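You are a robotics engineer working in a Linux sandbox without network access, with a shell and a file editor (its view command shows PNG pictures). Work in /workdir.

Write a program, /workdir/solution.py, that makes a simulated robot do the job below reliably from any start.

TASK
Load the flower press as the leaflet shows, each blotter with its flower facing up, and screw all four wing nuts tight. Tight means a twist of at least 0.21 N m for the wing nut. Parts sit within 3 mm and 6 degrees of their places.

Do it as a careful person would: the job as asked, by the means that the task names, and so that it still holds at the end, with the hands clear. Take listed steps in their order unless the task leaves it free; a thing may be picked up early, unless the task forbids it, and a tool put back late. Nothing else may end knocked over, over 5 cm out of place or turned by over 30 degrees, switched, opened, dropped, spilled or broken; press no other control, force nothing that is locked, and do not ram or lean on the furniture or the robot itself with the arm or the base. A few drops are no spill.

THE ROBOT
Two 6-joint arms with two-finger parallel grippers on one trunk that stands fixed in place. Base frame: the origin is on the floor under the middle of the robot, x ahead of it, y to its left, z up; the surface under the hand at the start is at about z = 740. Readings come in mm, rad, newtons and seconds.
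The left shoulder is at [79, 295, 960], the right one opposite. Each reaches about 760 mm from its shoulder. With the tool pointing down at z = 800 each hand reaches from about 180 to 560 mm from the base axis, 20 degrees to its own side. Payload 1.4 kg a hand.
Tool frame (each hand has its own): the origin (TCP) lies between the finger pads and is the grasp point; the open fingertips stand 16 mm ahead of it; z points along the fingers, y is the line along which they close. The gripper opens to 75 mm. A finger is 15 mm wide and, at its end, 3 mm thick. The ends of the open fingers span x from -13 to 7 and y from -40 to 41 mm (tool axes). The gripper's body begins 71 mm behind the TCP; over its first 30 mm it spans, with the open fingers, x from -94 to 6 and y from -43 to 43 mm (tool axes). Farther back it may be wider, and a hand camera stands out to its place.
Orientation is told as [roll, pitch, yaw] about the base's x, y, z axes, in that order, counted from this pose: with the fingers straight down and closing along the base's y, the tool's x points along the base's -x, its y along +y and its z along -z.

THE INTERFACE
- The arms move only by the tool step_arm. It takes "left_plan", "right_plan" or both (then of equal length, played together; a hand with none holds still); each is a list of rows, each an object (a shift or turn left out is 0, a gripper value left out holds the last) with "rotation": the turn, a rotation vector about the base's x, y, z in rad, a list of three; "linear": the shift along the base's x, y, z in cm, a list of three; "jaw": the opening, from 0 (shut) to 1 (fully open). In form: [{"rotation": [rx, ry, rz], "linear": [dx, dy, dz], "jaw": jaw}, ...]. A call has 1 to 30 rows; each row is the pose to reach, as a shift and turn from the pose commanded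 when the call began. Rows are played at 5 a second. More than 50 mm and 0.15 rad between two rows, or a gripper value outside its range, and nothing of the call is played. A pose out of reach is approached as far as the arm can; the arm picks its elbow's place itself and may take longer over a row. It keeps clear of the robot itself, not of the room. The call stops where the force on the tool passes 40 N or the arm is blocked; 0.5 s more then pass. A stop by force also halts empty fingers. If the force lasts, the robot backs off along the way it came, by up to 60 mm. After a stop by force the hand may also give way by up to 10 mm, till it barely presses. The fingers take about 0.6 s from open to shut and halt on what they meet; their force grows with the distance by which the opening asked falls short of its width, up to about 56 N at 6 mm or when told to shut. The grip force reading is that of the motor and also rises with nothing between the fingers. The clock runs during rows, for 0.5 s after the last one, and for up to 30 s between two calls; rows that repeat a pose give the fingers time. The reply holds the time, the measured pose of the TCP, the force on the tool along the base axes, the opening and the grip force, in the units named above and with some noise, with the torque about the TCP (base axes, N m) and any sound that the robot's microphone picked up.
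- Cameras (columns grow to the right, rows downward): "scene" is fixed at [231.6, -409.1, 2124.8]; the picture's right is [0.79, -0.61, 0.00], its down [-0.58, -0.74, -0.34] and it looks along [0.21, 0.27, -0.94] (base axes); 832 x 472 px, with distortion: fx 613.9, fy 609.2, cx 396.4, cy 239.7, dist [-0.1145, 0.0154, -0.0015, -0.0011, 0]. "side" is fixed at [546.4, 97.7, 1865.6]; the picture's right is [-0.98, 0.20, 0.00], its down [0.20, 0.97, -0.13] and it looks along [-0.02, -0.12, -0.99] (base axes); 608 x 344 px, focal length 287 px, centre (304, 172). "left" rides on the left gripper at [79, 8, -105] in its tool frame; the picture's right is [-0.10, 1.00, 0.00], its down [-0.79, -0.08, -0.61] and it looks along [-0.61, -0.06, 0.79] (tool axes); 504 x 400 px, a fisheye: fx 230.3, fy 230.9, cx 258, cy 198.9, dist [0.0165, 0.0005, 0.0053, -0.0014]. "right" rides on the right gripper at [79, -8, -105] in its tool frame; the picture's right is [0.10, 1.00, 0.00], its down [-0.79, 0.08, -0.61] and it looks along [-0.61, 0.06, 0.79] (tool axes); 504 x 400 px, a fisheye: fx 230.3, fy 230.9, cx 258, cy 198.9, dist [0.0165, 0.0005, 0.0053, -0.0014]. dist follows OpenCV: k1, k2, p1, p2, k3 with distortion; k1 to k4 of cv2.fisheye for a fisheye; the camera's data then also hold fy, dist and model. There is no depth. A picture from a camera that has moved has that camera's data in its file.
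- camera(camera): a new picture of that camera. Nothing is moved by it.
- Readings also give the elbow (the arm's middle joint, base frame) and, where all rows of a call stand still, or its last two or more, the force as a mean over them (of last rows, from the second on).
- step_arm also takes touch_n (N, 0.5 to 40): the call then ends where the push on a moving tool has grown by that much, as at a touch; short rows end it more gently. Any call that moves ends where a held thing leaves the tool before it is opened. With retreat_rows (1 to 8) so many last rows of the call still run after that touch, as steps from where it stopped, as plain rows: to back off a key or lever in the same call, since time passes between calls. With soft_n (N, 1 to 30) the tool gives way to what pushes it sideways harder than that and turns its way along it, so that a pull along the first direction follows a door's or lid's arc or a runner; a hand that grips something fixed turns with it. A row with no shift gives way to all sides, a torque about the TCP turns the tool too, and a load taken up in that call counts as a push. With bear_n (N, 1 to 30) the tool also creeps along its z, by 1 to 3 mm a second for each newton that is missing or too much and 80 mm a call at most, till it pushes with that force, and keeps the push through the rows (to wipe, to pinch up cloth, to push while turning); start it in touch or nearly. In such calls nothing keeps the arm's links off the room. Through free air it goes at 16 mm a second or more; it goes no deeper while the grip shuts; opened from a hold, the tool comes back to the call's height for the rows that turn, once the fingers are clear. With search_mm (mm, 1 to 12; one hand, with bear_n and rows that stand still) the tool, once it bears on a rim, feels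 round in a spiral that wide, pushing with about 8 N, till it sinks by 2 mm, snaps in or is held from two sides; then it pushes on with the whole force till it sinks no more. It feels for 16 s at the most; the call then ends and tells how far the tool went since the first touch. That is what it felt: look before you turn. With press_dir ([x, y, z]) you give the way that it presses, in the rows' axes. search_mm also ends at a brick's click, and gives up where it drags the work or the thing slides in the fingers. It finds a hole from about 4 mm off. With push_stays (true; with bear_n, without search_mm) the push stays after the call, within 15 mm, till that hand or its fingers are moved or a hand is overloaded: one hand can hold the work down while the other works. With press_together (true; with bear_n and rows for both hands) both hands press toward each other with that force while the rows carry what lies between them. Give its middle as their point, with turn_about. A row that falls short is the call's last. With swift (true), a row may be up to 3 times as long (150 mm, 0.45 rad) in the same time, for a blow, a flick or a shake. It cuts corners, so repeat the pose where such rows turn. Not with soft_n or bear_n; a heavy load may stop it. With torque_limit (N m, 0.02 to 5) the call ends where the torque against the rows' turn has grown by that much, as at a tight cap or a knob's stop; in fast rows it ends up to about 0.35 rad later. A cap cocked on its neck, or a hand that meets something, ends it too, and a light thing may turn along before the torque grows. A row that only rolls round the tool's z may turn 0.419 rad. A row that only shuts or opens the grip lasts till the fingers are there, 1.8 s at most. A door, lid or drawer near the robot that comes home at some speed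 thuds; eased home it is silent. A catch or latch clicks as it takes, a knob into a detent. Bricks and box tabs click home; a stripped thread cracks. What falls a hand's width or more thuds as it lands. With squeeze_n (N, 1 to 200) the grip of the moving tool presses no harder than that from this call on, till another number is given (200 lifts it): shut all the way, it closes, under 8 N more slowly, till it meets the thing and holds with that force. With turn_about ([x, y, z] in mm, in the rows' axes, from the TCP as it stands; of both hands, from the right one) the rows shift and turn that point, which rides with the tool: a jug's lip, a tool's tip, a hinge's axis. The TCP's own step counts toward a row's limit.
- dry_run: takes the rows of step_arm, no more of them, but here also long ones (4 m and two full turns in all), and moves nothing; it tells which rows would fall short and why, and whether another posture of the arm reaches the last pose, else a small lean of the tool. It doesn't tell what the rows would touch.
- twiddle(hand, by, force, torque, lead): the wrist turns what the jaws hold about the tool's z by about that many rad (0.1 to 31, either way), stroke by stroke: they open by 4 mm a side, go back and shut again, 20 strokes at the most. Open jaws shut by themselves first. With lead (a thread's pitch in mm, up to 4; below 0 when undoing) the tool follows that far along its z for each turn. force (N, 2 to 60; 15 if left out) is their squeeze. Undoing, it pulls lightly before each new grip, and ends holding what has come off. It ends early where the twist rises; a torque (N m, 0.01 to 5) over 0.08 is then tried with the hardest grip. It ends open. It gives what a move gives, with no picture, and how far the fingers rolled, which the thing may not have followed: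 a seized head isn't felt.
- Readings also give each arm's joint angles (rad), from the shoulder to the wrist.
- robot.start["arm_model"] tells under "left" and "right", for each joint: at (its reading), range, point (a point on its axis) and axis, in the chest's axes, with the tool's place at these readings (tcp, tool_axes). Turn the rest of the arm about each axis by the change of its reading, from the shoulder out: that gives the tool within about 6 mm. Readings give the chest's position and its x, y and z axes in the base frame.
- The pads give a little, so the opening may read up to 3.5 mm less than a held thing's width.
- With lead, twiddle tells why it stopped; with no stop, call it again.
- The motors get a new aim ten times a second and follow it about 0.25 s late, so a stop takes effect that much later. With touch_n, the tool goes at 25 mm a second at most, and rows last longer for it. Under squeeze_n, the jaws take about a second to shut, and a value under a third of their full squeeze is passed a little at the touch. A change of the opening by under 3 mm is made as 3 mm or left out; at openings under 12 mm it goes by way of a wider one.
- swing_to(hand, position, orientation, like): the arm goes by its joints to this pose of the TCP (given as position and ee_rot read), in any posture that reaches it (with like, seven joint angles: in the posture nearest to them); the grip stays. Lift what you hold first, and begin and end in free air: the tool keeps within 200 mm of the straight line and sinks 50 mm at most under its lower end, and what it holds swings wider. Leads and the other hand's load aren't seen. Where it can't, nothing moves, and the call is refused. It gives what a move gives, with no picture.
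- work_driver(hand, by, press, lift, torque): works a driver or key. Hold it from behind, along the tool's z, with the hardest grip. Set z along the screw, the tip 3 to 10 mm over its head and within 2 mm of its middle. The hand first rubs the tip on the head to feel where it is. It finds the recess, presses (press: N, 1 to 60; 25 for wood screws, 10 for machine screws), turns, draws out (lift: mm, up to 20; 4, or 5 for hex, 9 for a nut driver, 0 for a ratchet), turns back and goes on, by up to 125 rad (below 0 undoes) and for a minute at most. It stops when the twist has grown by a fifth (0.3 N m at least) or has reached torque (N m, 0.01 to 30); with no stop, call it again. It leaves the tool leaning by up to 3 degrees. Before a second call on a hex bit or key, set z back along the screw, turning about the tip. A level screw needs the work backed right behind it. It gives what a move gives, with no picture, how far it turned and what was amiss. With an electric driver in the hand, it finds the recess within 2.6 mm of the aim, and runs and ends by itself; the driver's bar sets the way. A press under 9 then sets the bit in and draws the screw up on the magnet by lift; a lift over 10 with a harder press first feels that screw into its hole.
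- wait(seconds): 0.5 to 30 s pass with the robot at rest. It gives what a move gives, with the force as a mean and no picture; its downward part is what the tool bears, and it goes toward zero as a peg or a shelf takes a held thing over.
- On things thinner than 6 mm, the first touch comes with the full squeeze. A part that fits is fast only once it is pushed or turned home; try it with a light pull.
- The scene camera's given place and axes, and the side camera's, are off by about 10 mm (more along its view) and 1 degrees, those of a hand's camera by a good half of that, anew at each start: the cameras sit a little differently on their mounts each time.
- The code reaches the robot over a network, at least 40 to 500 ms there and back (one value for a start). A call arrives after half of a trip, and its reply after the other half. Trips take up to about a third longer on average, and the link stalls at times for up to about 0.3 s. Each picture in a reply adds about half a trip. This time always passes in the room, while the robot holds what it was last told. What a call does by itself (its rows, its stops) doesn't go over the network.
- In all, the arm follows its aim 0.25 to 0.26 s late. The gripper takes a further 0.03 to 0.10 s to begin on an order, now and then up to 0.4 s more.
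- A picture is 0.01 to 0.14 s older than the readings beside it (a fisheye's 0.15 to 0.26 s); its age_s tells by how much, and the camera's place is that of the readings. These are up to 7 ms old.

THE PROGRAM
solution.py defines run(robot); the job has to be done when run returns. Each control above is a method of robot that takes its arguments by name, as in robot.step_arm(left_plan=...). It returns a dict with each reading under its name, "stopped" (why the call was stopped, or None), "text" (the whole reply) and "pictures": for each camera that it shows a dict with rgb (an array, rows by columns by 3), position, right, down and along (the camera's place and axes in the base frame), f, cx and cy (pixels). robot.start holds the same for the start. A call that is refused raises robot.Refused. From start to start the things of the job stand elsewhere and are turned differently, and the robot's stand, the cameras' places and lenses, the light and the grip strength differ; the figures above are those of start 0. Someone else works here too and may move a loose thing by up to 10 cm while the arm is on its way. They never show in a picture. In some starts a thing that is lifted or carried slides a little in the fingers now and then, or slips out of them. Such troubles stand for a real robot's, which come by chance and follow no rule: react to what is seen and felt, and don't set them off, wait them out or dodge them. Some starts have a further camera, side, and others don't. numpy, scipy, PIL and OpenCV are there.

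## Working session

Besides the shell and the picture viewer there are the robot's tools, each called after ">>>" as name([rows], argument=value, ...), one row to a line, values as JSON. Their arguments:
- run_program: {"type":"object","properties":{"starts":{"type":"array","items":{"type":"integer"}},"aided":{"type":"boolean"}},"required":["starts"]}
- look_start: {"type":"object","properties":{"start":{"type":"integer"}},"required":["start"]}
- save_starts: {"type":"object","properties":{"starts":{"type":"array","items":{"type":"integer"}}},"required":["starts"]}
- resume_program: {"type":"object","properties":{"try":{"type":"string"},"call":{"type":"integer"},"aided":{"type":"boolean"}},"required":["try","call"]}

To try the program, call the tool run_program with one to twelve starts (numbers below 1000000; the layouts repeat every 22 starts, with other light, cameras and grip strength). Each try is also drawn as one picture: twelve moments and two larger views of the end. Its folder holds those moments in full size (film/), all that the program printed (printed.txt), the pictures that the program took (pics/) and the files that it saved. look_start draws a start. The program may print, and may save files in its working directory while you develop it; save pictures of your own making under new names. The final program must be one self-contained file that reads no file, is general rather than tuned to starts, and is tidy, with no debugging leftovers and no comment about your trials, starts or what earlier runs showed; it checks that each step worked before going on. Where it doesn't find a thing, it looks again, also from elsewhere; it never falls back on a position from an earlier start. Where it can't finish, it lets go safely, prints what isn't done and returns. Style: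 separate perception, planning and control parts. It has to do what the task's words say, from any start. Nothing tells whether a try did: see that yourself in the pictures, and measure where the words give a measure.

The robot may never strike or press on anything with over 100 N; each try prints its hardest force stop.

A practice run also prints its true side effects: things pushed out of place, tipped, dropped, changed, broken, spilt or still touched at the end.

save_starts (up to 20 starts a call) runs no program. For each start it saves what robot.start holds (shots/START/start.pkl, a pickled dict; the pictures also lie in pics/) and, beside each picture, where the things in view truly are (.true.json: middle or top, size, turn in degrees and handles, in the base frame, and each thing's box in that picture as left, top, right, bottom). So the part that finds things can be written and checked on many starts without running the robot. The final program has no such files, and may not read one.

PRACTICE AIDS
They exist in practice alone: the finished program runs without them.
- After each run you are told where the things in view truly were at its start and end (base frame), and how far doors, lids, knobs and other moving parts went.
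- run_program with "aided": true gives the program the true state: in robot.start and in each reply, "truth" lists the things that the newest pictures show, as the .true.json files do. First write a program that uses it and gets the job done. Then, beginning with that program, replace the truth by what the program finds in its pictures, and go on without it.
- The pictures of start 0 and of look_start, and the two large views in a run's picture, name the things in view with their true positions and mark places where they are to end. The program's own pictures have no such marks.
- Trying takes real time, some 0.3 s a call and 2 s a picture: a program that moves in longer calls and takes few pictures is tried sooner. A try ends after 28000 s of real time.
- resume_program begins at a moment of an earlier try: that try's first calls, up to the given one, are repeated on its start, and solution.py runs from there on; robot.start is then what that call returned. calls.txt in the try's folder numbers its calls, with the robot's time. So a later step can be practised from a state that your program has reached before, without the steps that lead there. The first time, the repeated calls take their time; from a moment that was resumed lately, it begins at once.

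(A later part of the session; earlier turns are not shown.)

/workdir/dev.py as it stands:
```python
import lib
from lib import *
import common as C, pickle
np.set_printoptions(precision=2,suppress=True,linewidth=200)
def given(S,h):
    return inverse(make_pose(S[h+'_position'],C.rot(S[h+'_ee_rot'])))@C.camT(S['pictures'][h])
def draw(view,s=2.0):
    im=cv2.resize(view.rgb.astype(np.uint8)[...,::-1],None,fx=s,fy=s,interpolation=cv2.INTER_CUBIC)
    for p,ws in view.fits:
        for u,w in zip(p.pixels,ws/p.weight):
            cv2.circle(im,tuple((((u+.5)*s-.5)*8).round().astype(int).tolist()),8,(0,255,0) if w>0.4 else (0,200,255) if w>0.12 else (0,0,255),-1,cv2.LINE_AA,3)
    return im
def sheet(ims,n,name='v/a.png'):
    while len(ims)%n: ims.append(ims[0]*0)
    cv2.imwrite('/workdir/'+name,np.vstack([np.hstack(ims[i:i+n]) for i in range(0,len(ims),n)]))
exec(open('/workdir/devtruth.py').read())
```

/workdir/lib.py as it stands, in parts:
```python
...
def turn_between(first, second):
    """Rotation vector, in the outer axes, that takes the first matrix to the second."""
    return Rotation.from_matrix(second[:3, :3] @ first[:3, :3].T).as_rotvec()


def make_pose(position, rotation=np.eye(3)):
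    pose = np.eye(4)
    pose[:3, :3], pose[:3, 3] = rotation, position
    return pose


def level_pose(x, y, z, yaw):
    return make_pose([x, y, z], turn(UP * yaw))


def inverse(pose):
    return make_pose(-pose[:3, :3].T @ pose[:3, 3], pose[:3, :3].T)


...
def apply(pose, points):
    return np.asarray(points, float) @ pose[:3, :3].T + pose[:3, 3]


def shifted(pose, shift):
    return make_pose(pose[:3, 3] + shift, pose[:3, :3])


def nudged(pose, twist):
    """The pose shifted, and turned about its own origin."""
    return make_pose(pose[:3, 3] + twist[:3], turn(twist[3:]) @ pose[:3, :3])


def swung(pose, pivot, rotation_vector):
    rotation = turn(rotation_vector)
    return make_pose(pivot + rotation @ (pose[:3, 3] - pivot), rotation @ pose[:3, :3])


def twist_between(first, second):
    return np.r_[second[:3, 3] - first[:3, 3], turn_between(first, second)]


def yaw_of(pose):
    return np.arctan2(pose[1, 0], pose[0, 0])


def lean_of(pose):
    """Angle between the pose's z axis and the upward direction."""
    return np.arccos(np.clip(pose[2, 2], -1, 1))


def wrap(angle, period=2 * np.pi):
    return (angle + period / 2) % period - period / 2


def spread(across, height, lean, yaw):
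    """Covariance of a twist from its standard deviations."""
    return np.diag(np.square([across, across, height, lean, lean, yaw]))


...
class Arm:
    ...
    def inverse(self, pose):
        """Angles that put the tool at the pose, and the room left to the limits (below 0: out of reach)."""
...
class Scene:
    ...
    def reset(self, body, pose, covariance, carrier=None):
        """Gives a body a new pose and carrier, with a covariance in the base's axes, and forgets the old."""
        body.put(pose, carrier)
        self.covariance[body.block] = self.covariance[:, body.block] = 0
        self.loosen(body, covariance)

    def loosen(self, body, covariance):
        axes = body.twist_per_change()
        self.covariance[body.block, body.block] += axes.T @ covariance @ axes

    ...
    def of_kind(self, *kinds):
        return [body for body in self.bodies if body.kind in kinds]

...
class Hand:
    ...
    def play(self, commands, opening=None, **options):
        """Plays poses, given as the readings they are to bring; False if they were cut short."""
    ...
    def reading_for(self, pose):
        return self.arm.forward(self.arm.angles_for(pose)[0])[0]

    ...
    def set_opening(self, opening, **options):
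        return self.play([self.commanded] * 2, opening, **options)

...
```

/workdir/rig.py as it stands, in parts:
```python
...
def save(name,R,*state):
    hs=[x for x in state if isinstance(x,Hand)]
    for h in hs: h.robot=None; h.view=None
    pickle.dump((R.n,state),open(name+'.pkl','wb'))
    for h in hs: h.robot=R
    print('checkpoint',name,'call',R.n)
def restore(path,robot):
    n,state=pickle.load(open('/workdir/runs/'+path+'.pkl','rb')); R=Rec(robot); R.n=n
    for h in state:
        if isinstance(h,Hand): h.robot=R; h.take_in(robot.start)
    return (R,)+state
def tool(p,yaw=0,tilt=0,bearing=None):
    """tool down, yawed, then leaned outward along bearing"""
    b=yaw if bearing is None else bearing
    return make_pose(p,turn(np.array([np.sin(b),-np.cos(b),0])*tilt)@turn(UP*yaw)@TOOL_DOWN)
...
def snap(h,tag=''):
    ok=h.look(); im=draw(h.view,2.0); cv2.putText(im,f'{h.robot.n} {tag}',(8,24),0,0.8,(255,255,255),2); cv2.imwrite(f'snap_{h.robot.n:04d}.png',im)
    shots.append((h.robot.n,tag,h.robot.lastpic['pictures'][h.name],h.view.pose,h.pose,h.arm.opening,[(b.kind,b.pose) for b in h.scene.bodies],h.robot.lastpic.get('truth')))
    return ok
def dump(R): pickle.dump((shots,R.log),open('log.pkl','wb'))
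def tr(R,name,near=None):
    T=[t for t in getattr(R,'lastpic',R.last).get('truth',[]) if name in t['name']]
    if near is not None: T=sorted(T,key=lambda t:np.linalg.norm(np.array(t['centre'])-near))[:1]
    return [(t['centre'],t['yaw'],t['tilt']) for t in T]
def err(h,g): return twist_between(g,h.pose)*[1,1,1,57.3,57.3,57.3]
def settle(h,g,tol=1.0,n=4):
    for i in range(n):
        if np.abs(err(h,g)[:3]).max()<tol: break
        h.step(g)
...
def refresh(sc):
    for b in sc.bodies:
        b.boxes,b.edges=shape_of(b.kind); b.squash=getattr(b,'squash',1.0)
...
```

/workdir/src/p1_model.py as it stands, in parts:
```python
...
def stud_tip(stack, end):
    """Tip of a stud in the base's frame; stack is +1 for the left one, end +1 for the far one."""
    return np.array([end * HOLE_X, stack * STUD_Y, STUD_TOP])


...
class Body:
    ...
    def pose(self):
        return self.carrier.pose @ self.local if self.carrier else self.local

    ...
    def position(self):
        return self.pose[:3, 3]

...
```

>>> resume_program(try="011_start6", call=555, aided=true)

```text
start 6: the program ran to its end; ended at 662 s after 76 calls; force stops 0; side effects: fp nut0 is still touched; picture: runs/012_start6/film.png
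truly, at the start (base frame, mm): press base middle [551.0, -10.0, 774.0], turned -95.0 degrees; felt pad middle [545.0, 445.0, 756.0], turned -88.0 degrees; pink flower blotter middle [538.0, -331.0, 755.0], turned -90.0 degrees; felt pad middle [547.0, 379.0, 756.0], turned -88.0 degrees; yellow flower blotter middle [538.0, -265.0, 755.0], turned -90.0 degrees; press board middle [553.0, 181.0, 759.0], turned -88.0 degrees; felt pad middle [549.0, 313.0, 756.0], turned -88.0 degrees; blue flower blotter middle [538.0, -463.0, 755.0], turned -90.0 degrees; felt pad middle [551.0, 247.0, 756.0], turned -88.0 degrees; purple flower blotter middle [538.0, -397.0, 755.0], turned -90.0 degrees; press board middle [538.0, -199.0, 759.0], turned -90.0 degrees; brass washer middle [534.0, 125.0, 754.0], turned -88.0 degrees; brass washer middle [574.0, 126.0, 754.0], turned -88.0 degrees; brass washer middle [518.0, -144.0, 754.0], turned -90.0 degrees; brass washer middle [558.0, -144.0, 754.0], turned -90.0 degrees; wing nut middle [494.0, 124.0, 753.0], turned -88.0 degrees
truly, at the end (base frame, mm): press base middle [348.0, 5.0, 774.0], turned -89.0 degrees; felt pad middle [349.0, -39.0, 775.0], turned -89.0 degrees; pink flower blotter middle [348.0, 50.0, 770.0], turned -89.0 degrees; felt pad middle [348.0, 48.0, 775.0], turned -89.0 degrees; yellow flower blotter middle [348.0, 49.0, 780.0], turned -89.0 degrees; press board middle [346.0, 49.0, 787.0], turned -89.0 degrees; felt pad middle [349.0, -40.0, 765.0], turned -89.0 degrees; blue flower blotter middle [350.0, -40.0, 770.0], turned -89.0 degrees; felt pad middle [347.0, 49.0, 765.0], turned -89.0 degrees; purple flower blotter middle [350.0, -40.0, 780.0], turned -89.0 degrees; press board middle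 [349.0, -39.0, 787.0], turned -89.0 degrees; brass washer middle [290.0, 48.0, 794.0], turned -90.0 degrees; brass washer middle [405.0, 50.0, 794.0], turned -89.0 degrees; brass washer middle [290.0, -41.0, 794.0], turned -90.0 degrees; brass washer middle [407.0, -37.0, 806.0], turned -74.0 degrees; wing nut middle [289.0, 48.0, 813.0], turned -38.0 degrees
up8 fast mean [ 1.31 -0.78  2.56] sd [0.49 0.23 0.53]
[[ 0.43  1.73  1.53  0.83  1.13  1.83  1.73]
 [-0.69 -1.09 -1.09 -0.49 -0.49 -0.79 -0.79]
 [ 1.69  2.89  3.39  2.19  2.79  2.19  2.79]]
up8 slow mean [ 0.7  -0.13  2.33] sd [0.37 0.16 0.46]
[[ 0.13  0.63  0.53  0.53  1.43  0.93  0.73]
 [-0.19 -0.39 -0.09  0.11 -0.29 -0.09  0.01]
 [ 2.59  2.19  1.99  2.39  3.19  1.59  2.39]]
diag slow mean [1.24 0.11 2.29] sd [0.42 0.39 0.42]
[[ 1.73  0.93  0.53  1.23  1.13  1.83  1.33]
 [ 0.61  0.41  0.21  0.51 -0.29 -0.29 -0.39]
 [ 2.59  2.19  2.39  2.19  1.79  3.09  1.79]]
diag fast mean [1.65 0.38 2.48] sd [0.35 0.56 0.43]
[[ 1.93  2.03  0.93  1.73  1.43  1.93  1.63]
 [ 1.51  0.41  0.41  0.61  0.31 -0.29 -0.29]
 [ 1.69  2.59  2.79  2.69  2.39  3.09  2.09]]
up20 mean [ 0.71 -0.63  2.02] sd [0.26 0.23 0.37]
[[ 0.53  0.63  0.83  0.73  0.33  0.73  1.23]
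 [-0.69 -0.39 -0.89 -0.39 -0.39 -0.69 -0.99]
 [ 2.49  1.59  1.69  2.09  2.19  1.59  2.49]]
628 peck True foot [ 1.9  -1.45 -0.18] sup 0.41 0.59 lean 0.5 F [ 0.4 -0.1  3.6] T [0.14, -0.06, 0.03] [([292.0, 47.0, 816.0], -38.0, 1), ([614.0, 127.0, 753.0], -88.0, 0)] [([348.0, 5.0, 774.0], -89.0, 0)]
631 peck True foot [-0.47  0.45 -2.95] sup 0.35 0.55 lean 0.3 F [-0.7 -0.4  1.1] T [0.01, 0.02, -0.05] [([289.0, 48.0, 813.0], -38.0, 1), ([614.0, 127.0, 753.0], -88.0, 0)] [([348.0, 5.0, 774.0], -89.0, 0)]
checkpoint pecked call 631
```

```bash
cd /workdir && cat runs/012_start6/printed.txt | cut -c1-220
```

```text
up8 fast mean [ 1.31 -0.78  2.56] sd [0.49 0.23 0.53]
[[ 0.43  1.73  1.53  0.83  1.13  1.83  1.73]
 [-0.69 -1.09 -1.09 -0.49 -0.49 -0.79 -0.79]
 [ 1.69  2.89  3.39  2.19  2.79  2.19  2.79]]
up8 slow mean [ 0.7  -0.13  2.33] sd [0.37 0.16 0.46]
[[ 0.13  0.63  0.53  0.53  1.43  0.93  0.73]
 [-0.19 -0.39 -0.09  0.11 -0.29 -0.09  0.01]
 [ 2.59  2.19  1.99  2.39  3.19  1.59  2.39]]
diag slow mean [1.24 0.11 2.29] sd [0.42 0.39 0.42]
[[ 1.73  0.93  0.53  1.23  1.13  1.83  1.33]
 [ 0.61  0.41  0.21  0.51 -0.29 -0.29 -0.39]
 [ 2.59  2.19  2.39  2.19  1.79  3.09  1.79]]
diag fast mean [1.65 0.38 2.48] sd [0.35 0.56 0.43]
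[[ 1.93  2.03  0.93  1.73  1.43  1.93  1.63]
 [ 1.51  0.41  0.41  0.61  0.31 -0.29 -0.29]
 [ 1.69  2.59  2.79  2.69  2.39  3.09  2.09]]
up20 mean [ 0.71 -0.63  2.02] sd [0.26 0.23 0.37]
[[ 0.53  0.63  0.83  0.73  0.33  0.73  1.23]
 [-0.69 -0.39 -0.89 -0.39 -0.39 -0.69 -0.99]
 [ 2.49  1.59  1.69  2.09  2.19  1.59  2.49]]
628 peck True foot [ 1.9  -1.45 -0.18] sup 0.41 0.59 lean 0.5 F [ 0.4 -0.1  3.6] T [0.14, -0.06, 0.03] [([292.0, 47.0, 816.0], -38.0, 1), ([614.0, 127.0, 753.0], -88.0, 0)] [([348.0, 5.0, 774.0], -89.0, 0)]
631 peck True foot [-0.47  0.45 -2.95] sup 0.35 0.55 lean 0.3 F [-0.7 -0.4  1.1] T [0.01, 0.02, -0.05] [([289.0, 48.0, 813.0], -38.0, 1), ([614.0, 127.0, 753.0], -88.0, 0)] [([348.0, 5.0, 774.0], -89.0, 0)]
checkpoint pecked call 631
```

```bash
cd /workdir
cat > solution.py <<'EOF'
import sys; sys.path.insert(0,'/workdir')
from rig import *
def run(robot):
    R,sc,L,Rt=restore('012_start6/pecked',robot); refresh(sc)
    base=sc.of_kind('base')[0]; h=L
    try:
        w=sc.of_kind('nut')[0]; stack,end=1,-1
        foot=lambda: apply(inverse(base.pose)@w.pose,[0,0,-8])-stud_tip(stack,end)
        def look(tag):
            sc.loosen(w,spread(.1,.2,.01,.03)); sc.loosen(base,spread(.3,1e-3,1e-5,.004)); ok=snap(h,tag); e=foot()
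            print(R.n,tag,ok,'foot',e,'yaw %.0f'%np.degrees(yaw_of(w.pose)),'sup %.2f %.2f'%(w.support,base.support),'lean %.1f'%np.degrees(lean_of(w.pose)),'F',h.force,'T',R.last['left_torque'],h.arm.opening,tr(R,'nut',w.position),tr(R,'base')); return e
        for k in range(3):
            h.play([shifted(h.commanded,[0,0,-3])]*2); look('deeper')
        h.play([shifted(h.commanded,[0,0,5])]*2); look('eased')
        axis=lambda: apply(base.pose,stud_tip(stack,end))
        def twist(angle,dz=0,**kw):
            n=int(np.ceil(abs(angle)/0.35)); p=h.pose
            p=shifted(make_pose(p[:3,3],p[:3,:3]),[0,0,0]); lag=twist_between(h.reading,h.commanded)*[0,0,1,0,0,0]
            cs=[nudged(h.reading_for(shifted(swung(p,axis(),UP*angle*(i+1)/n),[0,0,dz*(i+1)/n])),lag) for i in range(n)]
            h.play(cs+cs[-1:],swift=True,**kw)
        twist(-np.pi/2); look('turned'); twist(-np.pi/2); look('turned')
        for k in range(6):
            h.set_opening(46); sc.reset(w,w.pose,spread(.3,.3,0.02,0.05),base); look('open')
            g=lambda yaw: tool(np.r_[axis()[:2],w.position[2]+4],yaw)@make_pose([1,0,-9])
            y=wrap(yaw_of(w.pose)-0.9,np.pi)+0.9; y0=yaw_of(h.pose@make_pose([0,0,0],TOOL_DOWN))
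            n=9; cs=[h.reading_for(g(y0+(y-y0)*(i+1)/n)) for i in range(n)]; h.play(cs+cs[-1:],swift=True); look('back'); print(err(h,g(y)))
            h.set_opening(0,squeeze_n=15); sc.reset(w,w.pose,spread(.5,.3,0.02,0.05),h.arm)
            twist(-np.pi); look('turned')
        h.set_opening(46); sc.reset(w,w.pose,spread(.3,.3,0.02,0.05),base); look('open')
        save('turned',R,sc,L,Rt)
    finally: dump(R)
EOF
```

```text
(no output)
```

>>> resume_program(try="012_start6", call=631, aided=true)

```text
start 6: the program ran to its end; ended at 729 s after 56 calls; force stops 0; side effects: none; picture: runs/013_start6/film.png
truly, at the start (base frame, mm): press base middle [551.0, -10.0, 774.0], turned -95.0 degrees; felt pad middle [545.0, 445.0, 756.0], turned -88.0 degrees; pink flower blotter middle [538.0, -331.0, 755.0], turned -90.0 degrees; felt pad middle [547.0, 379.0, 756.0], turned -88.0 degrees; yellow flower blotter middle [538.0, -265.0, 755.0], turned -90.0 degrees; press board middle [553.0, 181.0, 759.0], turned -88.0 degrees; felt pad middle [549.0, 313.0, 756.0], turned -88.0 degrees; blue flower blotter middle [538.0, -463.0, 755.0], turned -90.0 degrees; felt pad middle [551.0, 247.0, 756.0], turned -88.0 degrees; purple flower blotter middle [538.0, -397.0, 755.0], turned -90.0 degrees; press board middle [538.0, -199.0, 759.0], turned -90.0 degrees; brass washer middle [534.0, 125.0, 754.0], turned -88.0 degrees; brass washer middle [574.0, 126.0, 754.0], turned -88.0 degrees; brass washer middle [518.0, -144.0, 754.0], turned -90.0 degrees; brass washer middle [558.0, -144.0, 754.0], turned -90.0 degrees; wing nut middle [494.0, 124.0, 753.0], turned -88.0 degrees
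truly, at the end (base frame, mm): press base middle [347.0, 6.0, 774.0], turned -89.0 degrees; felt pad middle [348.0, -38.0, 775.0], turned -89.0 degrees; pink flower blotter middle [348.0, 51.0, 770.0], turned -89.0 degrees; felt pad middle [347.0, 49.0, 775.0], turned -89.0 degrees; yellow flower blotter middle [348.0, 50.0, 780.0], turned -89.0 degrees; press board middle [346.0, 50.0, 788.0], turned -89.0 degrees; felt pad middle [348.0, -39.0, 765.0], turned -89.0 degrees; blue flower blotter middle [349.0, -39.0, 770.0], turned -89.0 degrees; felt pad middle [346.0, 50.0, 765.0], turned -89.0 degrees; purple flower blotter middle [349.0, -39.0, 780.0], turned -89.0 degrees; press board middle [348.0, -39.0, 787.0], turned -89.0 degrees; brass washer middle [289.0, 49.0, 795.0], turned -90.0 degrees; brass washer middle [405.0, 50.0, 795.0], turned -89.0 degrees; brass washer middle [290.0, -40.0, 794.0], turned -90.0 degrees; brass washer middle [406.0, -36.0, 806.0], turned -74.0 degrees; wing nut middle [288.0, 49.0, 806.0], turned 148.0 degrees
1] T [-0.01, 0.07, 0.04] 46.1 [([289.0, 48.0, 808.0], 144.0, 0)] [([348.0, 5.0, 774.0], -89.0, 0)]
661 back True foot [ 0.04  0.26 -7.94] yaw -126 sup 0.33 0.54 lean 0.3 F [-0.4 -0.1  0. ] T [0.01, -0.01, -0.01] 46.1 [([289.0, 48.0, 808.0], 144.0, 0)] [([348.0, 5.0, 774.0], -89.0, 0)]
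[-1.23 -0.81 -0.42  0.14  0.31 -0.45]
664 turned True foot [-0.54  0.49 -8.14] yaw 54 sup 0.33 0.53 lean 0.4 F [ 1.5 -2.   0.5] T [-0.01, 0.08, 0.05] 31.0 [([289.0, 48.0, 807.0], -35.0, 0)] [([348.0, 5.0, 774.0], -89.0, 0)]
666 open True foot [-0.59  1.08 -7.95] yaw 55 sup 0.34 0.53 lean 0.6 F [-1.4  2.6 -1.3] T [-0.04, -0.06, 0.07] 46.1 [([289.0, 48.0, 807.0], -35.0, 0)] [([348.0, 5.0, 774.0], -89.0, 0)]
668 back True foot [-0.58  0.97 -8.06] yaw 56 sup 0.26 0.54 lean 0.3 F [ 3.5 -2.8 -0.9] T [0.03, 0.05, -0.04] 46.1 [([289.0, 48.0, 807.0], -35.0, 0)] [([348.0, 5.0, 774.0], -89.0, 0)]
[-0.49  0.13 -0.86  0.04 -0.   -0.25]
671 turned True foot [ 0.3   0.27 -8.34] yaw -125 sup 0.30 0.55 lean 0.5 F [ 1.8 -2.   1.5] T [0.1, 0.08, 0.03] 31.0 [([289.0, 49.0, 807.0], 146.0, 0)] [([347.0, 5.0, 774.0], -89.0, 0)]
673 open True foot [ 0.57  0.43 -8.17] yaw -125 sup 0.32 0.52 lean 0.4 F [ 1.5 -1.  -0.5] T [-0.01, 0.02, 0.03] 46.1 [([289.0, 49.0, 807.0], 146.0, 0)] [([347.0, 5.0, 774.0], -89.0, 0)]
675 back True foot [ 0.49  0.35 -8.34] yaw -125 sup 0.16 0.57 lean 0.4 F [ 1.4 -1.8 -0.2] T [0.03, 0.02, -0.04] 46.1 [([289.0, 49.0, 807.0], 146.0, 0)] [([347.0, 5.0, 774.0], -89.0, 0)]
[-1.37 -0.01 -1.    0.1   0.09 -0.43]
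678 turned True foot [-0.19  0.65 -8.39] yaw 55 sup 0.26 0.57 lean 0.3 F [ 1.8 -1.2  1.6] T [0.06, 0.16, 0.01] 31.0 [([289.0, 49.0, 806.0], -33.0, 0)] [([347.0, 5.0, 774.0], -89.0, 0)]
680 open True foot [-0.14  0.96 -8.39] yaw 55 sup 0.29 0.53 lean 0.3 F [0.2 0.1 0.2] T [0.0, 0.01, -0.01] 46.1 [([289.0, 49.0, 806.0], -33.0, 0)] [([347.0, 5.0, 774.0], -89.0, 0)]
682 back True foot [-0.17  0.81 -8.59] yaw 56 sup 0.25 0.54 lean 0.3 F [-2.2  2.6 -0.9] T [-0.05, -0.02, -0.06] 46.1 [([289.0, 49.0, 806.0], -33.0, 0)] [([347.0, 5.0, 774.0], -89.0, 0)]
[-1.18  0.21 -0.38  0.07  0.07 -0.34]
685 turned True foot [ 0.11  0.25 -8.95] yaw -124 sup 0.21 0.56 lean 0.8 F [0.7 0.3 0.1] T [-0.02, -0.03, 0.01] 31.0 [([288.0, 49.0, 806.0], 148.0, 0)] [([347.0, 6.0, 774.0], -89.0, 0)]
687 open True foot [-0.07  0.23 -9.2 ] yaw -125 sup 0.27 0.54 lean 0.8 F [ 0.6 -2.3  0.6] T [0.01, 0.04, 0.02] 46.1 [([288.0, 49.0, 806.0], 148.0, 0)] [([347.0, 6.0, 774.0], -89.0, 0)]
checkpoint turned call 687
```

```bash
cd /workdir && cat runs/013_start6/printed.txt | cut -c1-220
```

```text
633 deeper True foot [-0.23  0.08 -6.26] yaw 53 sup 0.31 0.56 lean 0.3 F [-0.5  0.5  1.3] T [-0.06, -0.06, 0.0] 31.0 [([289.0, 48.0, 809.0], -38.0, 0)] [([348.0, 5.0, 774.0], -89.0, 0)]
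635 deeper True foot [-0.19  0.03 -6.37] yaw 53 sup 0.27 0.57 lean 0.2 F [ 1.1 -0.2  2.4] T [0.05, -0.02, 0.01] 31.0 [([289.0, 48.0, 809.0], -38.0, 0)] [([348.0, 5.0, 774.0], -89.0, 0)]
637 deeper True foot [-0.18  0.06 -6.49] yaw 53 sup 0.30 0.58 lean 0.2 F [0.7 0.5 4.4] T [0.11, -0.05, 0.04] 31.0 [([289.0, 48.0, 809.0], -38.0, 0)] [([348.0, 5.0, 774.0], -89.0, 0)]
639 eased True foot [-0.28  0.04 -6.26] yaw 53 sup 0.28 0.57 lean 0.1 F [ 2.2 -1.1  2.4] T [0.13, 0.01, -0.02] 31.0 [([289.0, 48.0, 809.0], -38.0, 0)] [([348.0, 5.0, 774.0], -89.0, 0)]
641 turned False foot [ 0.39 -0.15 -6.43] yaw -36 sup 0.20 0.44 lean 0.3 F [-0.8  1.6  1.1] T [-0.02, 0.01, 0.04] 31.0 [([289.0, 48.0, 809.0], -127.0, 0)] [([348.0, 5.0, 774.0], -89.0, 0)]
643 turned True foot [ 0.17  0.14 -6.86] yaw -126 sup 0.30 0.57 lean 0.6 F [ 0.9 -1.2  1.4] T [0.0, -0.08, 0.02] 31.0 [([289.0, 48.0, 809.0], 144.0, 0)] [([348.0, 5.0, 774.0], -89.0, 0)]
645 open True foot [-0.69  1.24 -8.38] yaw -127 sup 0.15 0.51 lean 0.6 F [ 0.8 -0.4  0.2] T [0.0, 0.02, 0.02] 46.1 [([289.0, 48.0, 809.0], 143.0, 0)] [([348.0, 5.0, 774.0], -89.0, 0)]
647 back True foot [-0.52  1.18 -8.3 ] yaw -126 sup 0.31 0.55 lean 0.7 F [ 4.4 -3.5 -1.4] T [0.06, -0.02, -0.06] 46.1 [([289.0, 48.0, 809.0], 143.0, 0)] [([348.0, 5.0, 774.0], -89.0, 0)]
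[-0.75  0.01 -1.17  0.03 -0.01 -0.3 ]
650 turned True foot [-0.12 -0.6  -8.24] yaw 54 sup 0.30 0.55 lean 0.4 F [-1.1  1.5 -0.8] T [-0.03, 0.0, 0.06] 31.0 [([289.0, 48.0, 808.0], -36.0, 0)] [([348.0, 5.0, 774.0], -89.0, 0)]
652 open True foot [-0.2  -0.28 -8.27] yaw 53 sup 0.33 0.51 lean 0.3 F [-0.2 -0.5 -0.6] T [-0.07, 0.03, 0.01] 45.8 [([289.0, 48.0, 808.0], -37.0, 0)] [([348.0, 5.0, 774.0], -89.0, 0)]
654 back True foot [-0.08 -0.1  -7.91] yaw 53 sup 0.34 0.54 lean 0.3 F [ 3.2 -2.7 -0.1] T [0.04, 0.01, -0.01] 45.8 [([289.0, 48.0, 808.0], -37.0, 0)] [([348.0, 5.0, 774.0], -89.0, 0)]
[-0.85 -0.38 -1.04  0.1   0.26 -0.47]
657 turned True foot [-0.31  0.43 -7.77] yaw -126 sup 0.30 0.55 lean 0.2 F [ 0.  -0.8  0.4] T [-0.05, -0.03, 0.02] 31.0 [([289.0, 48.0, 808.0], 144.0, 0)] [([348.0, 5.0, 774.0], -89.0, 0)]
659 open True foot [ 0.05  0.37 -7.84] yaw -126 sup 0.35 0.53 lean 0.3 F [ 1.4 -0.5  0.1] T [-0.01, 0.07, 0.04] 46.1 [([289.0, 48.0, 808.0], 144.0, 0)] [([348.0, 5.0, 774.0], -89.0, 0)]
661 back True foot [ 0.04  0.26 -7.94] yaw -126 sup 0.33 0.54 lean 0.3 F [-0.4 -0.1  0. ] T [0.01, -0.01, -0.01] 46.1 [([289.0, 48.0, 808.0], 144.0, 0)] [([348.0, 5.0, 774.0], -89.0, 0)]
[-1.23 -0.81 -0.42  0.14  0.31 -0.45]
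664 turned True foot [-0.54  0.49 -8.14] yaw 54 sup 0.33 0.53 lean 0.4 F [ 1.5 -2.   0.5] T [-0.01, 0.08, 0.05] 31.0 [([289.0, 48.0, 807.0], -35.0, 0)] [([348.0, 5.0, 774.0], -89.0, 0)]
666 open True foot [-0.59  1.08 -7.95] yaw 55 sup 0.34 0.53 lean 0.6 F [-1.4  2.6 -1.3] T [-0.04, -0.06, 0.07] 46.1 [([289.0, 48.0, 807.0], -35.0, 0)] [([348.0, 5.0, 774.0], -89.0, 0)]
668 back True foot [-0.58  0.97 -8.06] yaw 56 sup 0.26 0.54 lean 0.3 F [ 3.5 -2.8 -0.9] T [0.03, 0.05, -0.04] 46.1 [([289.0, 48.0, 807.0], -35.0, 0)] [([348.0, 5.0, 774.0], -89.0, 0)]
[-0.49  0.13 -0.86  0.04 -0.   -0.25]
671 turned True foot [ 0.3   0.27 -8.34] yaw -125 sup 0.30 0.55 lean 0.5 F [ 1.8 -2.   1.5] T [0.1, 0.08, 0.03] 31.0 [([289.0, 49.0, 807.0], 146.0, 0)] [([347.0, 5.0, 774.0], -89.0, 0)]
673 open True foot [ 0.57  0.43 -8.17] yaw -125 sup 0.32 0.52 lean 0.4 F [ 1.5 -1.  -0.5] T [-0.01, 0.02, 0.03] 46.1 [([289.0, 49.0, 807.0], 146.0, 0)] [([347.0, 5.0, 774.0], -89.0, 0)]
675 back True foot [ 0.49  0.35 -8.34] yaw -125 sup 0.16 0.57 lean 0.4 F [ 1.4 -1.8 -0.2] T [0.03, 0.02, -0.04] 46.1 [([289.0, 49.0, 807.0], 146.0, 0)] [([347.0, 5.0, 774.0], -89.0, 0)]
[-1.37 -0.01 -1.    0.1   0.09 -0.43]
678 turned True foot [-0.19  0.65 -8.39] yaw 55 sup 0.26 0.57 lean 0.3 F [ 1.8 -1.2  1.6] T [0.06, 0.16, 0.01] 31.0 [([289.0, 49.0, 806.0], -33.0, 0)] [([347.0, 5.0, 774.0], -89.0, 0)]
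680 open True foot [-0.14  0.96 -8.39] yaw 55 sup 0.29 0.53 lean 0.3 F [0.2 0.1 0.2] T [0.0, 0.01, -0.01] 46.1 [([289.0, 49.0, 806.0], -33.0, 0)] [([347.0, 5.0, 774.0], -89.0, 0)]
682 back True foot [-0.17  0.81 -8.59] yaw 56 sup 0.25 0.54 lean 0.3 F [-2.2  2.6 -0.9] T [-0.05, -0.02, -0.06] 46.1 [([289.0, 49.0, 806.0], -33.0, 0)] [([347.0, 5.0, 774.0], -89.0, 0)]
[-1.18  0.21 -0.38  0.07  0.07 -0.34]
685 turned True foot [ 0.11  0.25 -8.95] yaw -124 sup 0.21 0.56 lean 0.8 F [0.7 0.3 0.1] T [-0.02, -0.03, 0.01] 31.0 [([288.0, 49.0, 806.0], 148.0, 0)] [([347.0, 6.0, 774.0], -89.0, 0)]
687 open True foot [-0.07  0.23 -9.2 ] yaw -125 sup 0.27 0.54 lean 0.8 F [ 0.6 -2.3  0.6] T [0.01, 0.04, 0.02] 46.1 [([288.0, 49.0, 806.0], 148.0, 0)] [([347.0, 6.0, 774.0], -89.0, 0)]
checkpoint turned call 687
```

```bash
cd /workdir
cat > solution.py <<'EOF'
import sys; sys.path.insert(0,'/workdir')
from rig import *
def run(robot):
    R,sc,L,Rt=restore('013_start6/turned',robot); refresh(sc)
    base=sc.of_kind('base')[0]; h=L
    try:
        w=sc.of_kind('nut')[0]; stack,end=1,-1
        foot=lambda: apply(inverse(base.pose)@w.pose,[0,0,-8])-stud_tip(stack,end)
        hy=lambda: yaw_of(h.pose@make_pose([0,0,0],TOOL_DOWN))
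        def look(tag):
            sc.loosen(w,spread(.1,.2,.01,.03)); sc.loosen(base,spread(.3,1e-3,1e-5,.004)); ok=snap(h,tag); e=foot()
            print(R.n,tag,ok,'z %.1f'%e[2],'hand %.1f cmd %.1f'%(np.degrees(hy()),np.degrees(turn_between(h.reading,h.commanded)[2])),'F',h.force,'T',R.last['left_torque'],R.last.get('left_mean force'),h.arm.opening,R.last['left_grasp_force'],tr(R,'nut',w.position),tr(R,'base')); return e
        axis=lambda: apply(base.pose,stud_tip(stack,end))
        def twist(angle,dz=0,rate=0.35,hold=1,**kw):
            n=int(np.ceil(abs(angle)/rate)); p=h.pose
            lag=twist_between(h.reading,h.commanded)*[0,0,1,0,0,1]
            cs=[nudged(h.reading_for(shifted(swung(p,axis(),UP*angle*(i+1)/n),[0,0,dz*(i+1)/n])),lag) for i in range(n)]
            return h.play(cs+cs[-1:]*hold,swift=True,**kw)
        def regrip(sq):
            h.set_opening(46); sc.reset(w,w.pose,spread(.3,.3,0.02,0.05),base)
            g=lambda yaw: tool(np.r_[axis()[:2],w.position[2]+4],yaw)@make_pose([1,0,-9])
            y=wrap(yaw_of(w.pose)+0.35,np.pi)-0.35; y0=hy()
            n=9; cs=[h.reading_for(g(y0+(y-y0)*(i+1)/n)) for i in range(n)]; h.play(cs+cs[-1:],swift=True); look('back')
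            h.set_opening(0,squeeze_n=sq); sc.reset(w,w.pose,spread(.5,.3,0.02,0.05),h.arm)
        for k in range(9):
            regrip(40)
            ok=twist(-(hy()+2.2),torque_limit=0.12); look('turned')
            if not ok: break
        save('seated',R,sc,L,Rt)
        regrip(40)
        for k in range(14):
            twist(-0.1,hold=2); look('more')
        h.set_opening(46); look('open')
    finally: dump(R)
EOF
```

```text
(no output)
```

>>> resume_program(try="013_start6", call=687, aided=true)

```text
start 6: the program ran to its end; ended at 812 s after 70 calls; force stops 0; side effects: none; picture: runs/014_start6/film.png
truly, at the start (base frame, mm): press base middle [551.0, -10.0, 774.0], turned -95.0 degrees; felt pad middle [545.0, 445.0, 756.0], turned -88.0 degrees; pink flower blotter middle [538.0, -331.0, 755.0], turned -90.0 degrees; felt pad middle [547.0, 379.0, 756.0], turned -88.0 degrees; yellow flower blotter middle [538.0, -265.0, 755.0], turned -90.0 degrees; press board middle [553.0, 181.0, 759.0], turned -88.0 degrees; felt pad middle [549.0, 313.0, 756.0], turned -88.0 degrees; blue flower blotter middle [538.0, -463.0, 755.0], turned -90.0 degrees; felt pad middle [551.0, 247.0, 756.0], turned -88.0 degrees; purple flower blotter middle [538.0, -397.0, 755.0], turned -90.0 degrees; press board middle [538.0, -199.0, 759.0], turned -90.0 degrees; brass washer middle [534.0, 125.0, 754.0], turned -88.0 degrees; brass washer middle [574.0, 126.0, 754.0], turned -88.0 degrees; brass washer middle [518.0, -144.0, 754.0], turned -90.0 degrees; brass washer middle [558.0, -144.0, 754.0], turned -90.0 degrees; wing nut middle [494.0, 124.0, 753.0], turned -88.0 degrees
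truly, at the end (base frame, mm): press base middle [345.0, 11.0, 774.0], turned -91.0 degrees; felt pad middle [345.0, -32.0, 775.0], turned -91.0 degrees; pink flower blotter middle [346.0, 56.0, 770.0], turned -91.0 degrees; felt pad middle [346.0, 54.0, 775.0], turned -90.0 degrees; yellow flower blotter middle [346.0, 56.0, 780.0], turned -90.0 degrees; press board middle [345.0, 55.0, 788.0], turned -91.0 degrees; felt pad middle [345.0, -33.0, 765.0], turned -91.0 degrees; blue flower blotter middle [345.0, -32.0, 770.0], turned -91.0 degrees; felt pad middle [345.0, 56.0, 765.0], turned -90.0 degrees; purple flower blotter middle [345.0, -33.0, 780.0], turned -91.0 degrees; press board middle [345.0, -32.0, 787.0], turned -90.0 degrees; brass washer middle [288.0, 55.0, 795.0], turned -91.0 degrees; brass washer middle [403.0, 54.0, 795.0], turned -87.0 degrees; brass washer middle [286.0, -32.0, 794.0], turned -91.0 degrees; brass washer middle [403.0, -32.0, 805.0], turned -77.0 degrees; wing nut middle [287.0, 56.0, 803.0], turned -49.0 degrees
0, 56.0, 803.0], -62.0, 0)] [([348.0, 9.0, 774.0], -92.0, 0)]
   # 736 step_arm stopped in row 3 (left hand): the held thing left the tool; the commanded pose is now the measured one ['stopped in row 3 (left hand): the held thing left the tool; the commanded pose is now the measured one']
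737 more True z -9.7 hand 0.1 cmd 0.0 F [ 2.2 -4.2  0. ] T [0.22, 0.02, -0.02] [-2.8, 2.64, 0.3] 18.6 36.7 [([290.0, 56.0, 803.0], -53.0, 0)] [([347.0, 11.0, 774.0], -92.0, 0)]
739 more True z -9.7 hand -5.6 cmd -0.1 F [-0.4  0.3  0.1] T [0.1, 0.03, -0.14] [-1.31, 0.92, 0.29] 17.7 31.9 [([290.0, 56.0, 803.0], -53.0, 0)] [([347.0, 11.0, 774.0], -92.0, 0)]
741 more True z -9.6 hand -11.8 cmd 0.4 F [1.4 0.3 1.8] T [0.06, -0.01, -0.08] [0.04, 0.54, 0.72] 10.7 36.5 [([289.0, 56.0, 803.0], -27.0, 0)] [([346.0, 10.0, 774.0], -91.0, 0)]
   # 742 step_arm stopped in row 3 (left hand): the held thing left the tool; the commanded pose is now the measured one ['stopped in row 3 (left hand): the held thing left the tool; the commanded pose is now the measured one']
743 more True z -9.6 hand -16.7 cmd 0.0 F [-0.6  0.6 -0.1] T [-0.3, 0.05, 0.07] [-0.71, 2.02, -0.28] 1.7 51.3 [([287.0, 56.0, 803.0], -18.0, 0)] [([345.0, 11.0, 774.0], -90.0, 0)]
745 more True z -9.7 hand -21.6 cmd -0.9 F [0.2 0.6 0.8] T [-0.13, 0.1, 0.07] [-1.14, 2.18, 0.35] 1.7 50.8 [([287.0, 56.0, 803.0], -22.0, 0)] [([345.0, 11.0, 774.0], -90.0, 0)]
747 more True z -9.8 hand -27.5 cmd -0.7 F [-0.2  0.7  0.3] T [-0.05, -0.02, 0.09] [-1.37, 1.21, 0.21] 1.7 50.8 [([287.0, 56.0, 803.0], -28.0, 0)] [([345.0, 11.0, 774.0], -90.0, 0)]
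749 more True z -9.8 hand -33.1 cmd -0.8 F [-1.1  0.9 -0.5] T [-0.09, -0.09, 0.08] [-1.96, 2.2, 0.9] 1.7 51.2 [([287.0, 56.0, 803.0], -33.0, 0)] [([345.0, 11.0, 774.0], -90.0, 0)]
751 more True z -9.7 hand -38.5 cmd -1.1 F [-1.6  0.9  0.7] T [-0.06, -0.06, 0.1] [-1.39, 2.03, -0.04] 1.7 51.1 [([287.0, 56.0, 803.0], -38.0, 0)] [([345.0, 11.0, 774.0], -90.0, 0)]
753 more True z -9.7 hand -44.2 cmd -1.1 F [ 0.8 -0.2  0.1] T [-0.09, 0.03, 0.17] [-1.55, 1.74, 0.02] 1.7 50.8 [([287.0, 56.0, 803.0], -44.0, 0)] [([345.0, 11.0, 774.0], -90.0, 0)]
755 more True z -9.9 hand -49.7 cmd -1.3 F [ 1.4 -0.7  0.3] T [-0.01, -0.02, 0.21] [0.67, -0.11, 0.38] 1.7 51.3 [([287.0, 56.0, 803.0], -49.0, 0)] [([345.0, 11.0, 774.0], -91.0, 0)]
757 open False z -10.3 hand -50.9 cmd -0.1 F [ 1.  -0.7 -1.1] T [0.03, 0.03, 0.04] [0.96, -0.93, -0.39] 45.8 0.0 [([287.0, 56.0, 803.0], -49.0, 0)] [([345.0, 11.0, 774.0], -91.0, 0)]
```

```bash
cd /workdir && cat runs/014_start6/printed.txt | cut -c1-260
```

```text
690 back True z -9.3 hand 54.5 cmd 0.3 F [ 0.9 -1.3  0. ] T [0.05, -0.01, -0.05] None 46.1 0.0 [([288.0, 49.0, 806.0], 148.0, 0)] [([347.0, 6.0, 774.0], -89.0, 0)]
693 turned True z -9.4 hand -125.0 cmd -0.8 F [0.8 0.1 0.8] T [0.05, 0.0, 0.04] None 30.7 36.9 [([288.0, 49.0, 805.0], -31.0, 0)] [([347.0, 6.0, 774.0], -89.0, 0)]
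696 back True z -9.4 hand 54.4 cmd 0.3 F [-2.4  2.   0.7] T [-0.05, -0.02, -0.04] None 45.5 0.0 [([288.0, 49.0, 805.0], -31.0, 0)] [([347.0, 6.0, 774.0], -89.0, 0)]
699 turned True z -9.7 hand -125.0 cmd -0.6 F [ 4.8 -5.7 -0.2] T [0.14, 0.21, 0.01] None 30.7 39.9 [([289.0, 50.0, 805.0], 149.0, 0)] [([347.0, 6.0, 774.0], -90.0, 0)]
702 back True z -10.4 hand 54.7 cmd 0.2 F [-1.3 -0.2  0.3] T [0.0, -0.01, -0.05] None 45.5 0.1 [([289.0, 50.0, 805.0], 150.0, 0)] [([347.0, 6.0, 774.0], -90.0, 0)]
705 turned True z -10.5 hand -125.1 cmd -0.4 F [ 0.8 -1.6  0.5] T [-0.02, -0.09, 0.02] None 30.7 36.9 [([290.0, 51.0, 804.0], -30.0, 0)] [([347.0, 7.0, 774.0], -90.0, 0)]
708 back True z -10.1 hand 54.8 cmd 0.1 F [ 1.2 -0.8  0. ] T [0.0, -0.01, 0.01] None 45.5 0.1 [([290.0, 51.0, 804.0], -30.0, 0)] [([347.0, 7.0, 774.0], -90.0, 0)]
711 turned True z -10.4 hand -125.4 cmd -0.3 F [ 1.6 -1.6  0. ] T [0.07, 0.11, 0.05] None 30.4 39.9 [([290.0, 52.0, 804.0], 150.0, 0)] [([347.0, 7.0, 774.0], -91.0, 0)]
714 back True z -10.4 hand 54.6 cmd 0.5 F [ 1.7 -1.4 -0.3] T [0.02, 0.0, 0.02] None 46.4 0.1 [([290.0, 52.0, 804.0], 150.0, 0)] [([347.0, 7.0, 774.0], -91.0, 0)]
717 turned True z -10.5 hand -124.9 cmd -0.8 F [ 0.   1.6 -0.1] T [0.0, -0.05, 0.1] None 30.7 39.9 [([290.0, 54.0, 803.0], -30.0, 0)] [([347.0, 8.0, 774.0], -91.0, 0)]
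720 back True z -10.2 hand 50.2 cmd 0.4 F [ 1.3 -0.9  0.4] T [0.02, -0.02, 0.0] None 45.5 0.1 [([290.0, 54.0, 803.0], -30.0, 0)] [([347.0, 8.0, 774.0], -91.0, 0)]
   # 722 step_arm stopped in row 2 (left hand): the torque grew by the amount asked; the commanded pose is now the measured one ['stopped in row 2 (left hand): the torque grew by the amount asked; the commanded pose is now the measured one']
723 turned True z -9.7 hand 26.3 cmd 0.0 F [ 1.  -0.5  0.5] T [-0.02, -0.07, -0.08] None 30.4 37.0 [([292.0, 56.0, 803.0], -54.0, 0)] [([348.0, 9.0, 774.0], -92.0, 0)]
checkpoint seated call 723
726 back True z -10.5 hand 28.0 cmd 0.2 F [ 0.9 -0.2  1.3] T [-0.03, 0.0, -0.04] None 46.4 0.0 [([292.0, 56.0, 803.0], -54.0, 0)] [([348.0, 9.0, 774.0], -92.0, 0)]
729 more True z -10.4 hand 24.3 cmd -1.7 F [-0.3  0.7 -0.5] T [0.0, 0.06, 0.12] [-1.96, 2.04, 0.41] 30.4 39.3 [([292.0, 56.0, 803.0], -57.0, 0)] [([348.0, 9.0, 774.0], -92.0, 0)]
731 more True z -10.3 hand 19.3 cmd -2.4 F [-1.   2.1 -0.3] T [0.06, 0.08, 0.21] [-1.78, 2.36, 0.09] 30.4 39.0 [([292.0, 56.0, 803.0], -62.0, 0)] [([348.0, 9.0, 774.0], -92.0, 0)]
733 more True z -10.1 hand 12.6 cmd -1.4 F [-0.3  1.6  0.6] T [0.05, 0.01, 0.06] [-2.73, 2.89, 0.03] 29.9 36.4 [([292.0, 56.0, 803.0], -62.0, 0)] [([348.0, 9.0, 774.0], -92.0, 0)]
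735 more True z -10.2 hand 6.3 cmd -0.8 F [-1.8  1.5 -0.3] T [0.01, -0.08, -0.04] [-3.44, 3.64, 0.18] 29.3 32.6 [([292.0, 56.0, 803.0], -62.0, 0)] [([348.0, 9.0, 774.0], -92.0, 0)]
   # 736 step_arm stopped in row 3 (left hand): the held thing left the tool; the commanded pose is now the measured one ['stopped in row 3 (left hand): the held thing left the tool; the commanded pose is now the measured one']
737 more True z -9.7 hand 0.1 cmd 0.0 F [ 2.2 -4.2  0. ] T [0.22, 0.02, -0.02] [-2.8, 2.64, 0.3] 18.6 36.7 [([290.0, 56.0, 803.0], -53.0, 0)] [([347.0, 11.0, 774.0], -92.0, 0)]
739 more True z -9.7 hand -5.6 cmd -0.1 F [-0.4  0.3  0.1] T [0.1, 0.03, -0.14] [-1.31, 0.92, 0.29] 17.7 31.9 [([290.0, 56.0, 803.0], -53.0, 0)] [([347.0, 11.0, 774.0], -92.0, 0)]
741 more True z -9.6 hand -11.8 cmd 0.4 F [1.4 0.3 1.8] T [0.06, -0.01, -0.08] [0.04, 0.54, 0.72] 10.7 36.5 [([289.0, 56.0, 803.0], -27.0, 0)] [([346.0, 10.0, 774.0], -91.0, 0)]
   # 742 step_arm stopped in row 3 (left hand): the held thing left the tool; the commanded pose is now the measured one ['stopped in row 3 (left hand): the held thing left the tool; the commanded pose is now the measured one']
743 more True z -9.6 hand -16.7 cmd 0.0 F [-0.6  0.6 -0.1] T [-0.3, 0.05, 0.07] [-0.71, 2.02, -0.28] 1.7 51.3 [([287.0, 56.0, 803.0], -18.0, 0)] [([345.0, 11.0, 774.0], -90.0, 0)]
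745 more True z -9.7 hand -21.6 cmd -0.9 F [0.2 0.6 0.8] T [-0.13, 0.1, 0.07] [-1.14, 2.18, 0.35] 1.7 50.8 [([287.0, 56.0, 803.0], -22.0, 0)] [([345.0, 11.0, 774.0], -90.0, 0)]
747 more True z -9.8 hand -27.5 cmd -0.7 F [-0.2  0.7  0.3] T [-0.05, -0.02, 0.09] [-1.37, 1.21, 0.21] 1.7 50.8 [([287.0, 56.0, 803.0], -28.0, 0)] [([345.0, 11.0, 774.0], -90.0, 0)]
749 more True z -9.8 hand -33.1 cmd -0.8 F [-1.1  0.9 -0.5] T [-0.09, -0.09, 0.08] [-1.96, 2.2, 0.9] 1.7 51.2 [([287.0, 56.0, 803.0], -33.0, 0)] [([345.0, 11.0, 774.0], -90.0, 0)]
751 more True z -9.7 hand -38.5 cmd -1.1 F [-1.6  0.9  0.7] T [-0.06, -0.06, 0.1] [-1.39, 2.03, -0.04] 1.7 51.1 [([287.0, 56.0, 803.0], -38.0, 0)] [([345.0, 11.0, 774.0], -90.0, 0)]
753 more True z -9.7 hand -44.2 cmd -1.1 F [ 0.8 -0.2  0.1] T [-0.09, 0.03, 0.17] [-1.55, 1.74, 0.02] 1.7 50.8 [([287.0, 56.0, 803.0], -44.0, 0)] [([345.0, 11.0, 774.0], -90.0, 0)]
755 more True z -9.9 hand -49.7 cmd -1.3 F [ 1.4 -0.7  0.3] T [-0.01, -0.02, 0.21] [0.67, -0.11, 0.38] 1.7 51.3 [([287.0, 56.0, 803.0], -49.0, 0)] [([345.0, 11.0, 774.0], -91.0, 0)]
757 open False z -10.3 hand -50.9 cmd -0.1 F [ 1.  -0.7 -1.1] T [0.03, 0.03, 0.04] [0.96, -0.93, -0.39] 45.8 0.0 [([287.0, 56.0, 803.0], -49.0, 0)] [([345.0, 11.0, 774.0], -91.0, 0)]
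```

```bash
cd /workdir
cat > solution.py <<'EOF'
import sys; sys.path.insert(0,'/workdir')
from rig import *
def run(robot):
    R,sc,L,Rt=restore('014_start6/seated',robot); refresh(sc)
    base=sc.of_kind('base')[0]; h=L
    try:
        w=sc.of_kind('nut')[0]; stack,end=1,-1
        hy=lambda: yaw_of(h.pose@make_pose([0,0,0],TOOL_DOWN))
        def look(tag):
            sc.loosen(w,spread(.05,.05,.002,.08)); sc.loosen(base,spread(.6,1e-3,1e-5,.015)); ok=snap(h,tag)
            q6=h.arm.inverse(h.commanded)[0][5]-h.arm.angles[5]; n=tr(R,'nut',w.position); b=tr(R,'base')
            print(R.n,tag,ok,'hand %.1f lag6 %.0f est %.0f'%(np.degrees(hy()),q6*1000,np.degrees(yaw_of(w.pose))),'F',R.last.get('left_mean force'),'Tz',R.last['left_torque'][2],'w',h.arm.opening,R.last['left_grasp_force'],n,b,'rel',n and b and n[0][1]-b[0][1])
        axis=lambda: apply(base.pose,stud_tip(stack,end))
        def twist(angle,dz=0,rate=0.35,hold=1,**kw):
            n=int(np.ceil(abs(angle)/rate)); p=h.commanded; piv=h.reading[:3,3]+axis()-h.pose[:3,3]; ax=h.reading[:3,:3]@h.pose[:3,:3].T@UP
            cs=[swung(p,piv,ax*angle*(i+1)/n) for i in range(n)]
            return h.play(cs+cs[-1:]*hold,swift=True,**kw)
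        def regrip(sq):
            h.set_opening(46); sc.reset(w,base.pose@level_pose(*(stud_tip(stack,end)-[0,0,4.5]),yaw_of(w.pose)-yaw_of(base.pose)),spread(.1,.5,0.002,0.08),base); look('open')
            g=lambda yaw: tool(np.r_[axis()[:2],w.position[2]-5],yaw)@make_pose([3,0,-16])
            y=wrap(yaw_of(w.pose)+np.pi/2+0.35,np.pi)-0.35; y0=hy()
            n=6; cs=[h.reading_for(g(y0+(y-y0)*(i+1)/n)) for i in range(n)]; h.play(cs+cs[-1:],swift=True); look('back'); settle(h,g(y)); print(err(h,g(y)))
            h.set_opening(0,squeeze_n=sq); look('shut')
        for sq,steps in ((12,12),(25,10),(200,12)):
            regrip(sq)
            for k in range(steps):
                twist(-0.09,hold=2); look('more')
        h.set_opening(46); look('open')
    finally: dump(R)
EOF
```

```text
(no output)
```

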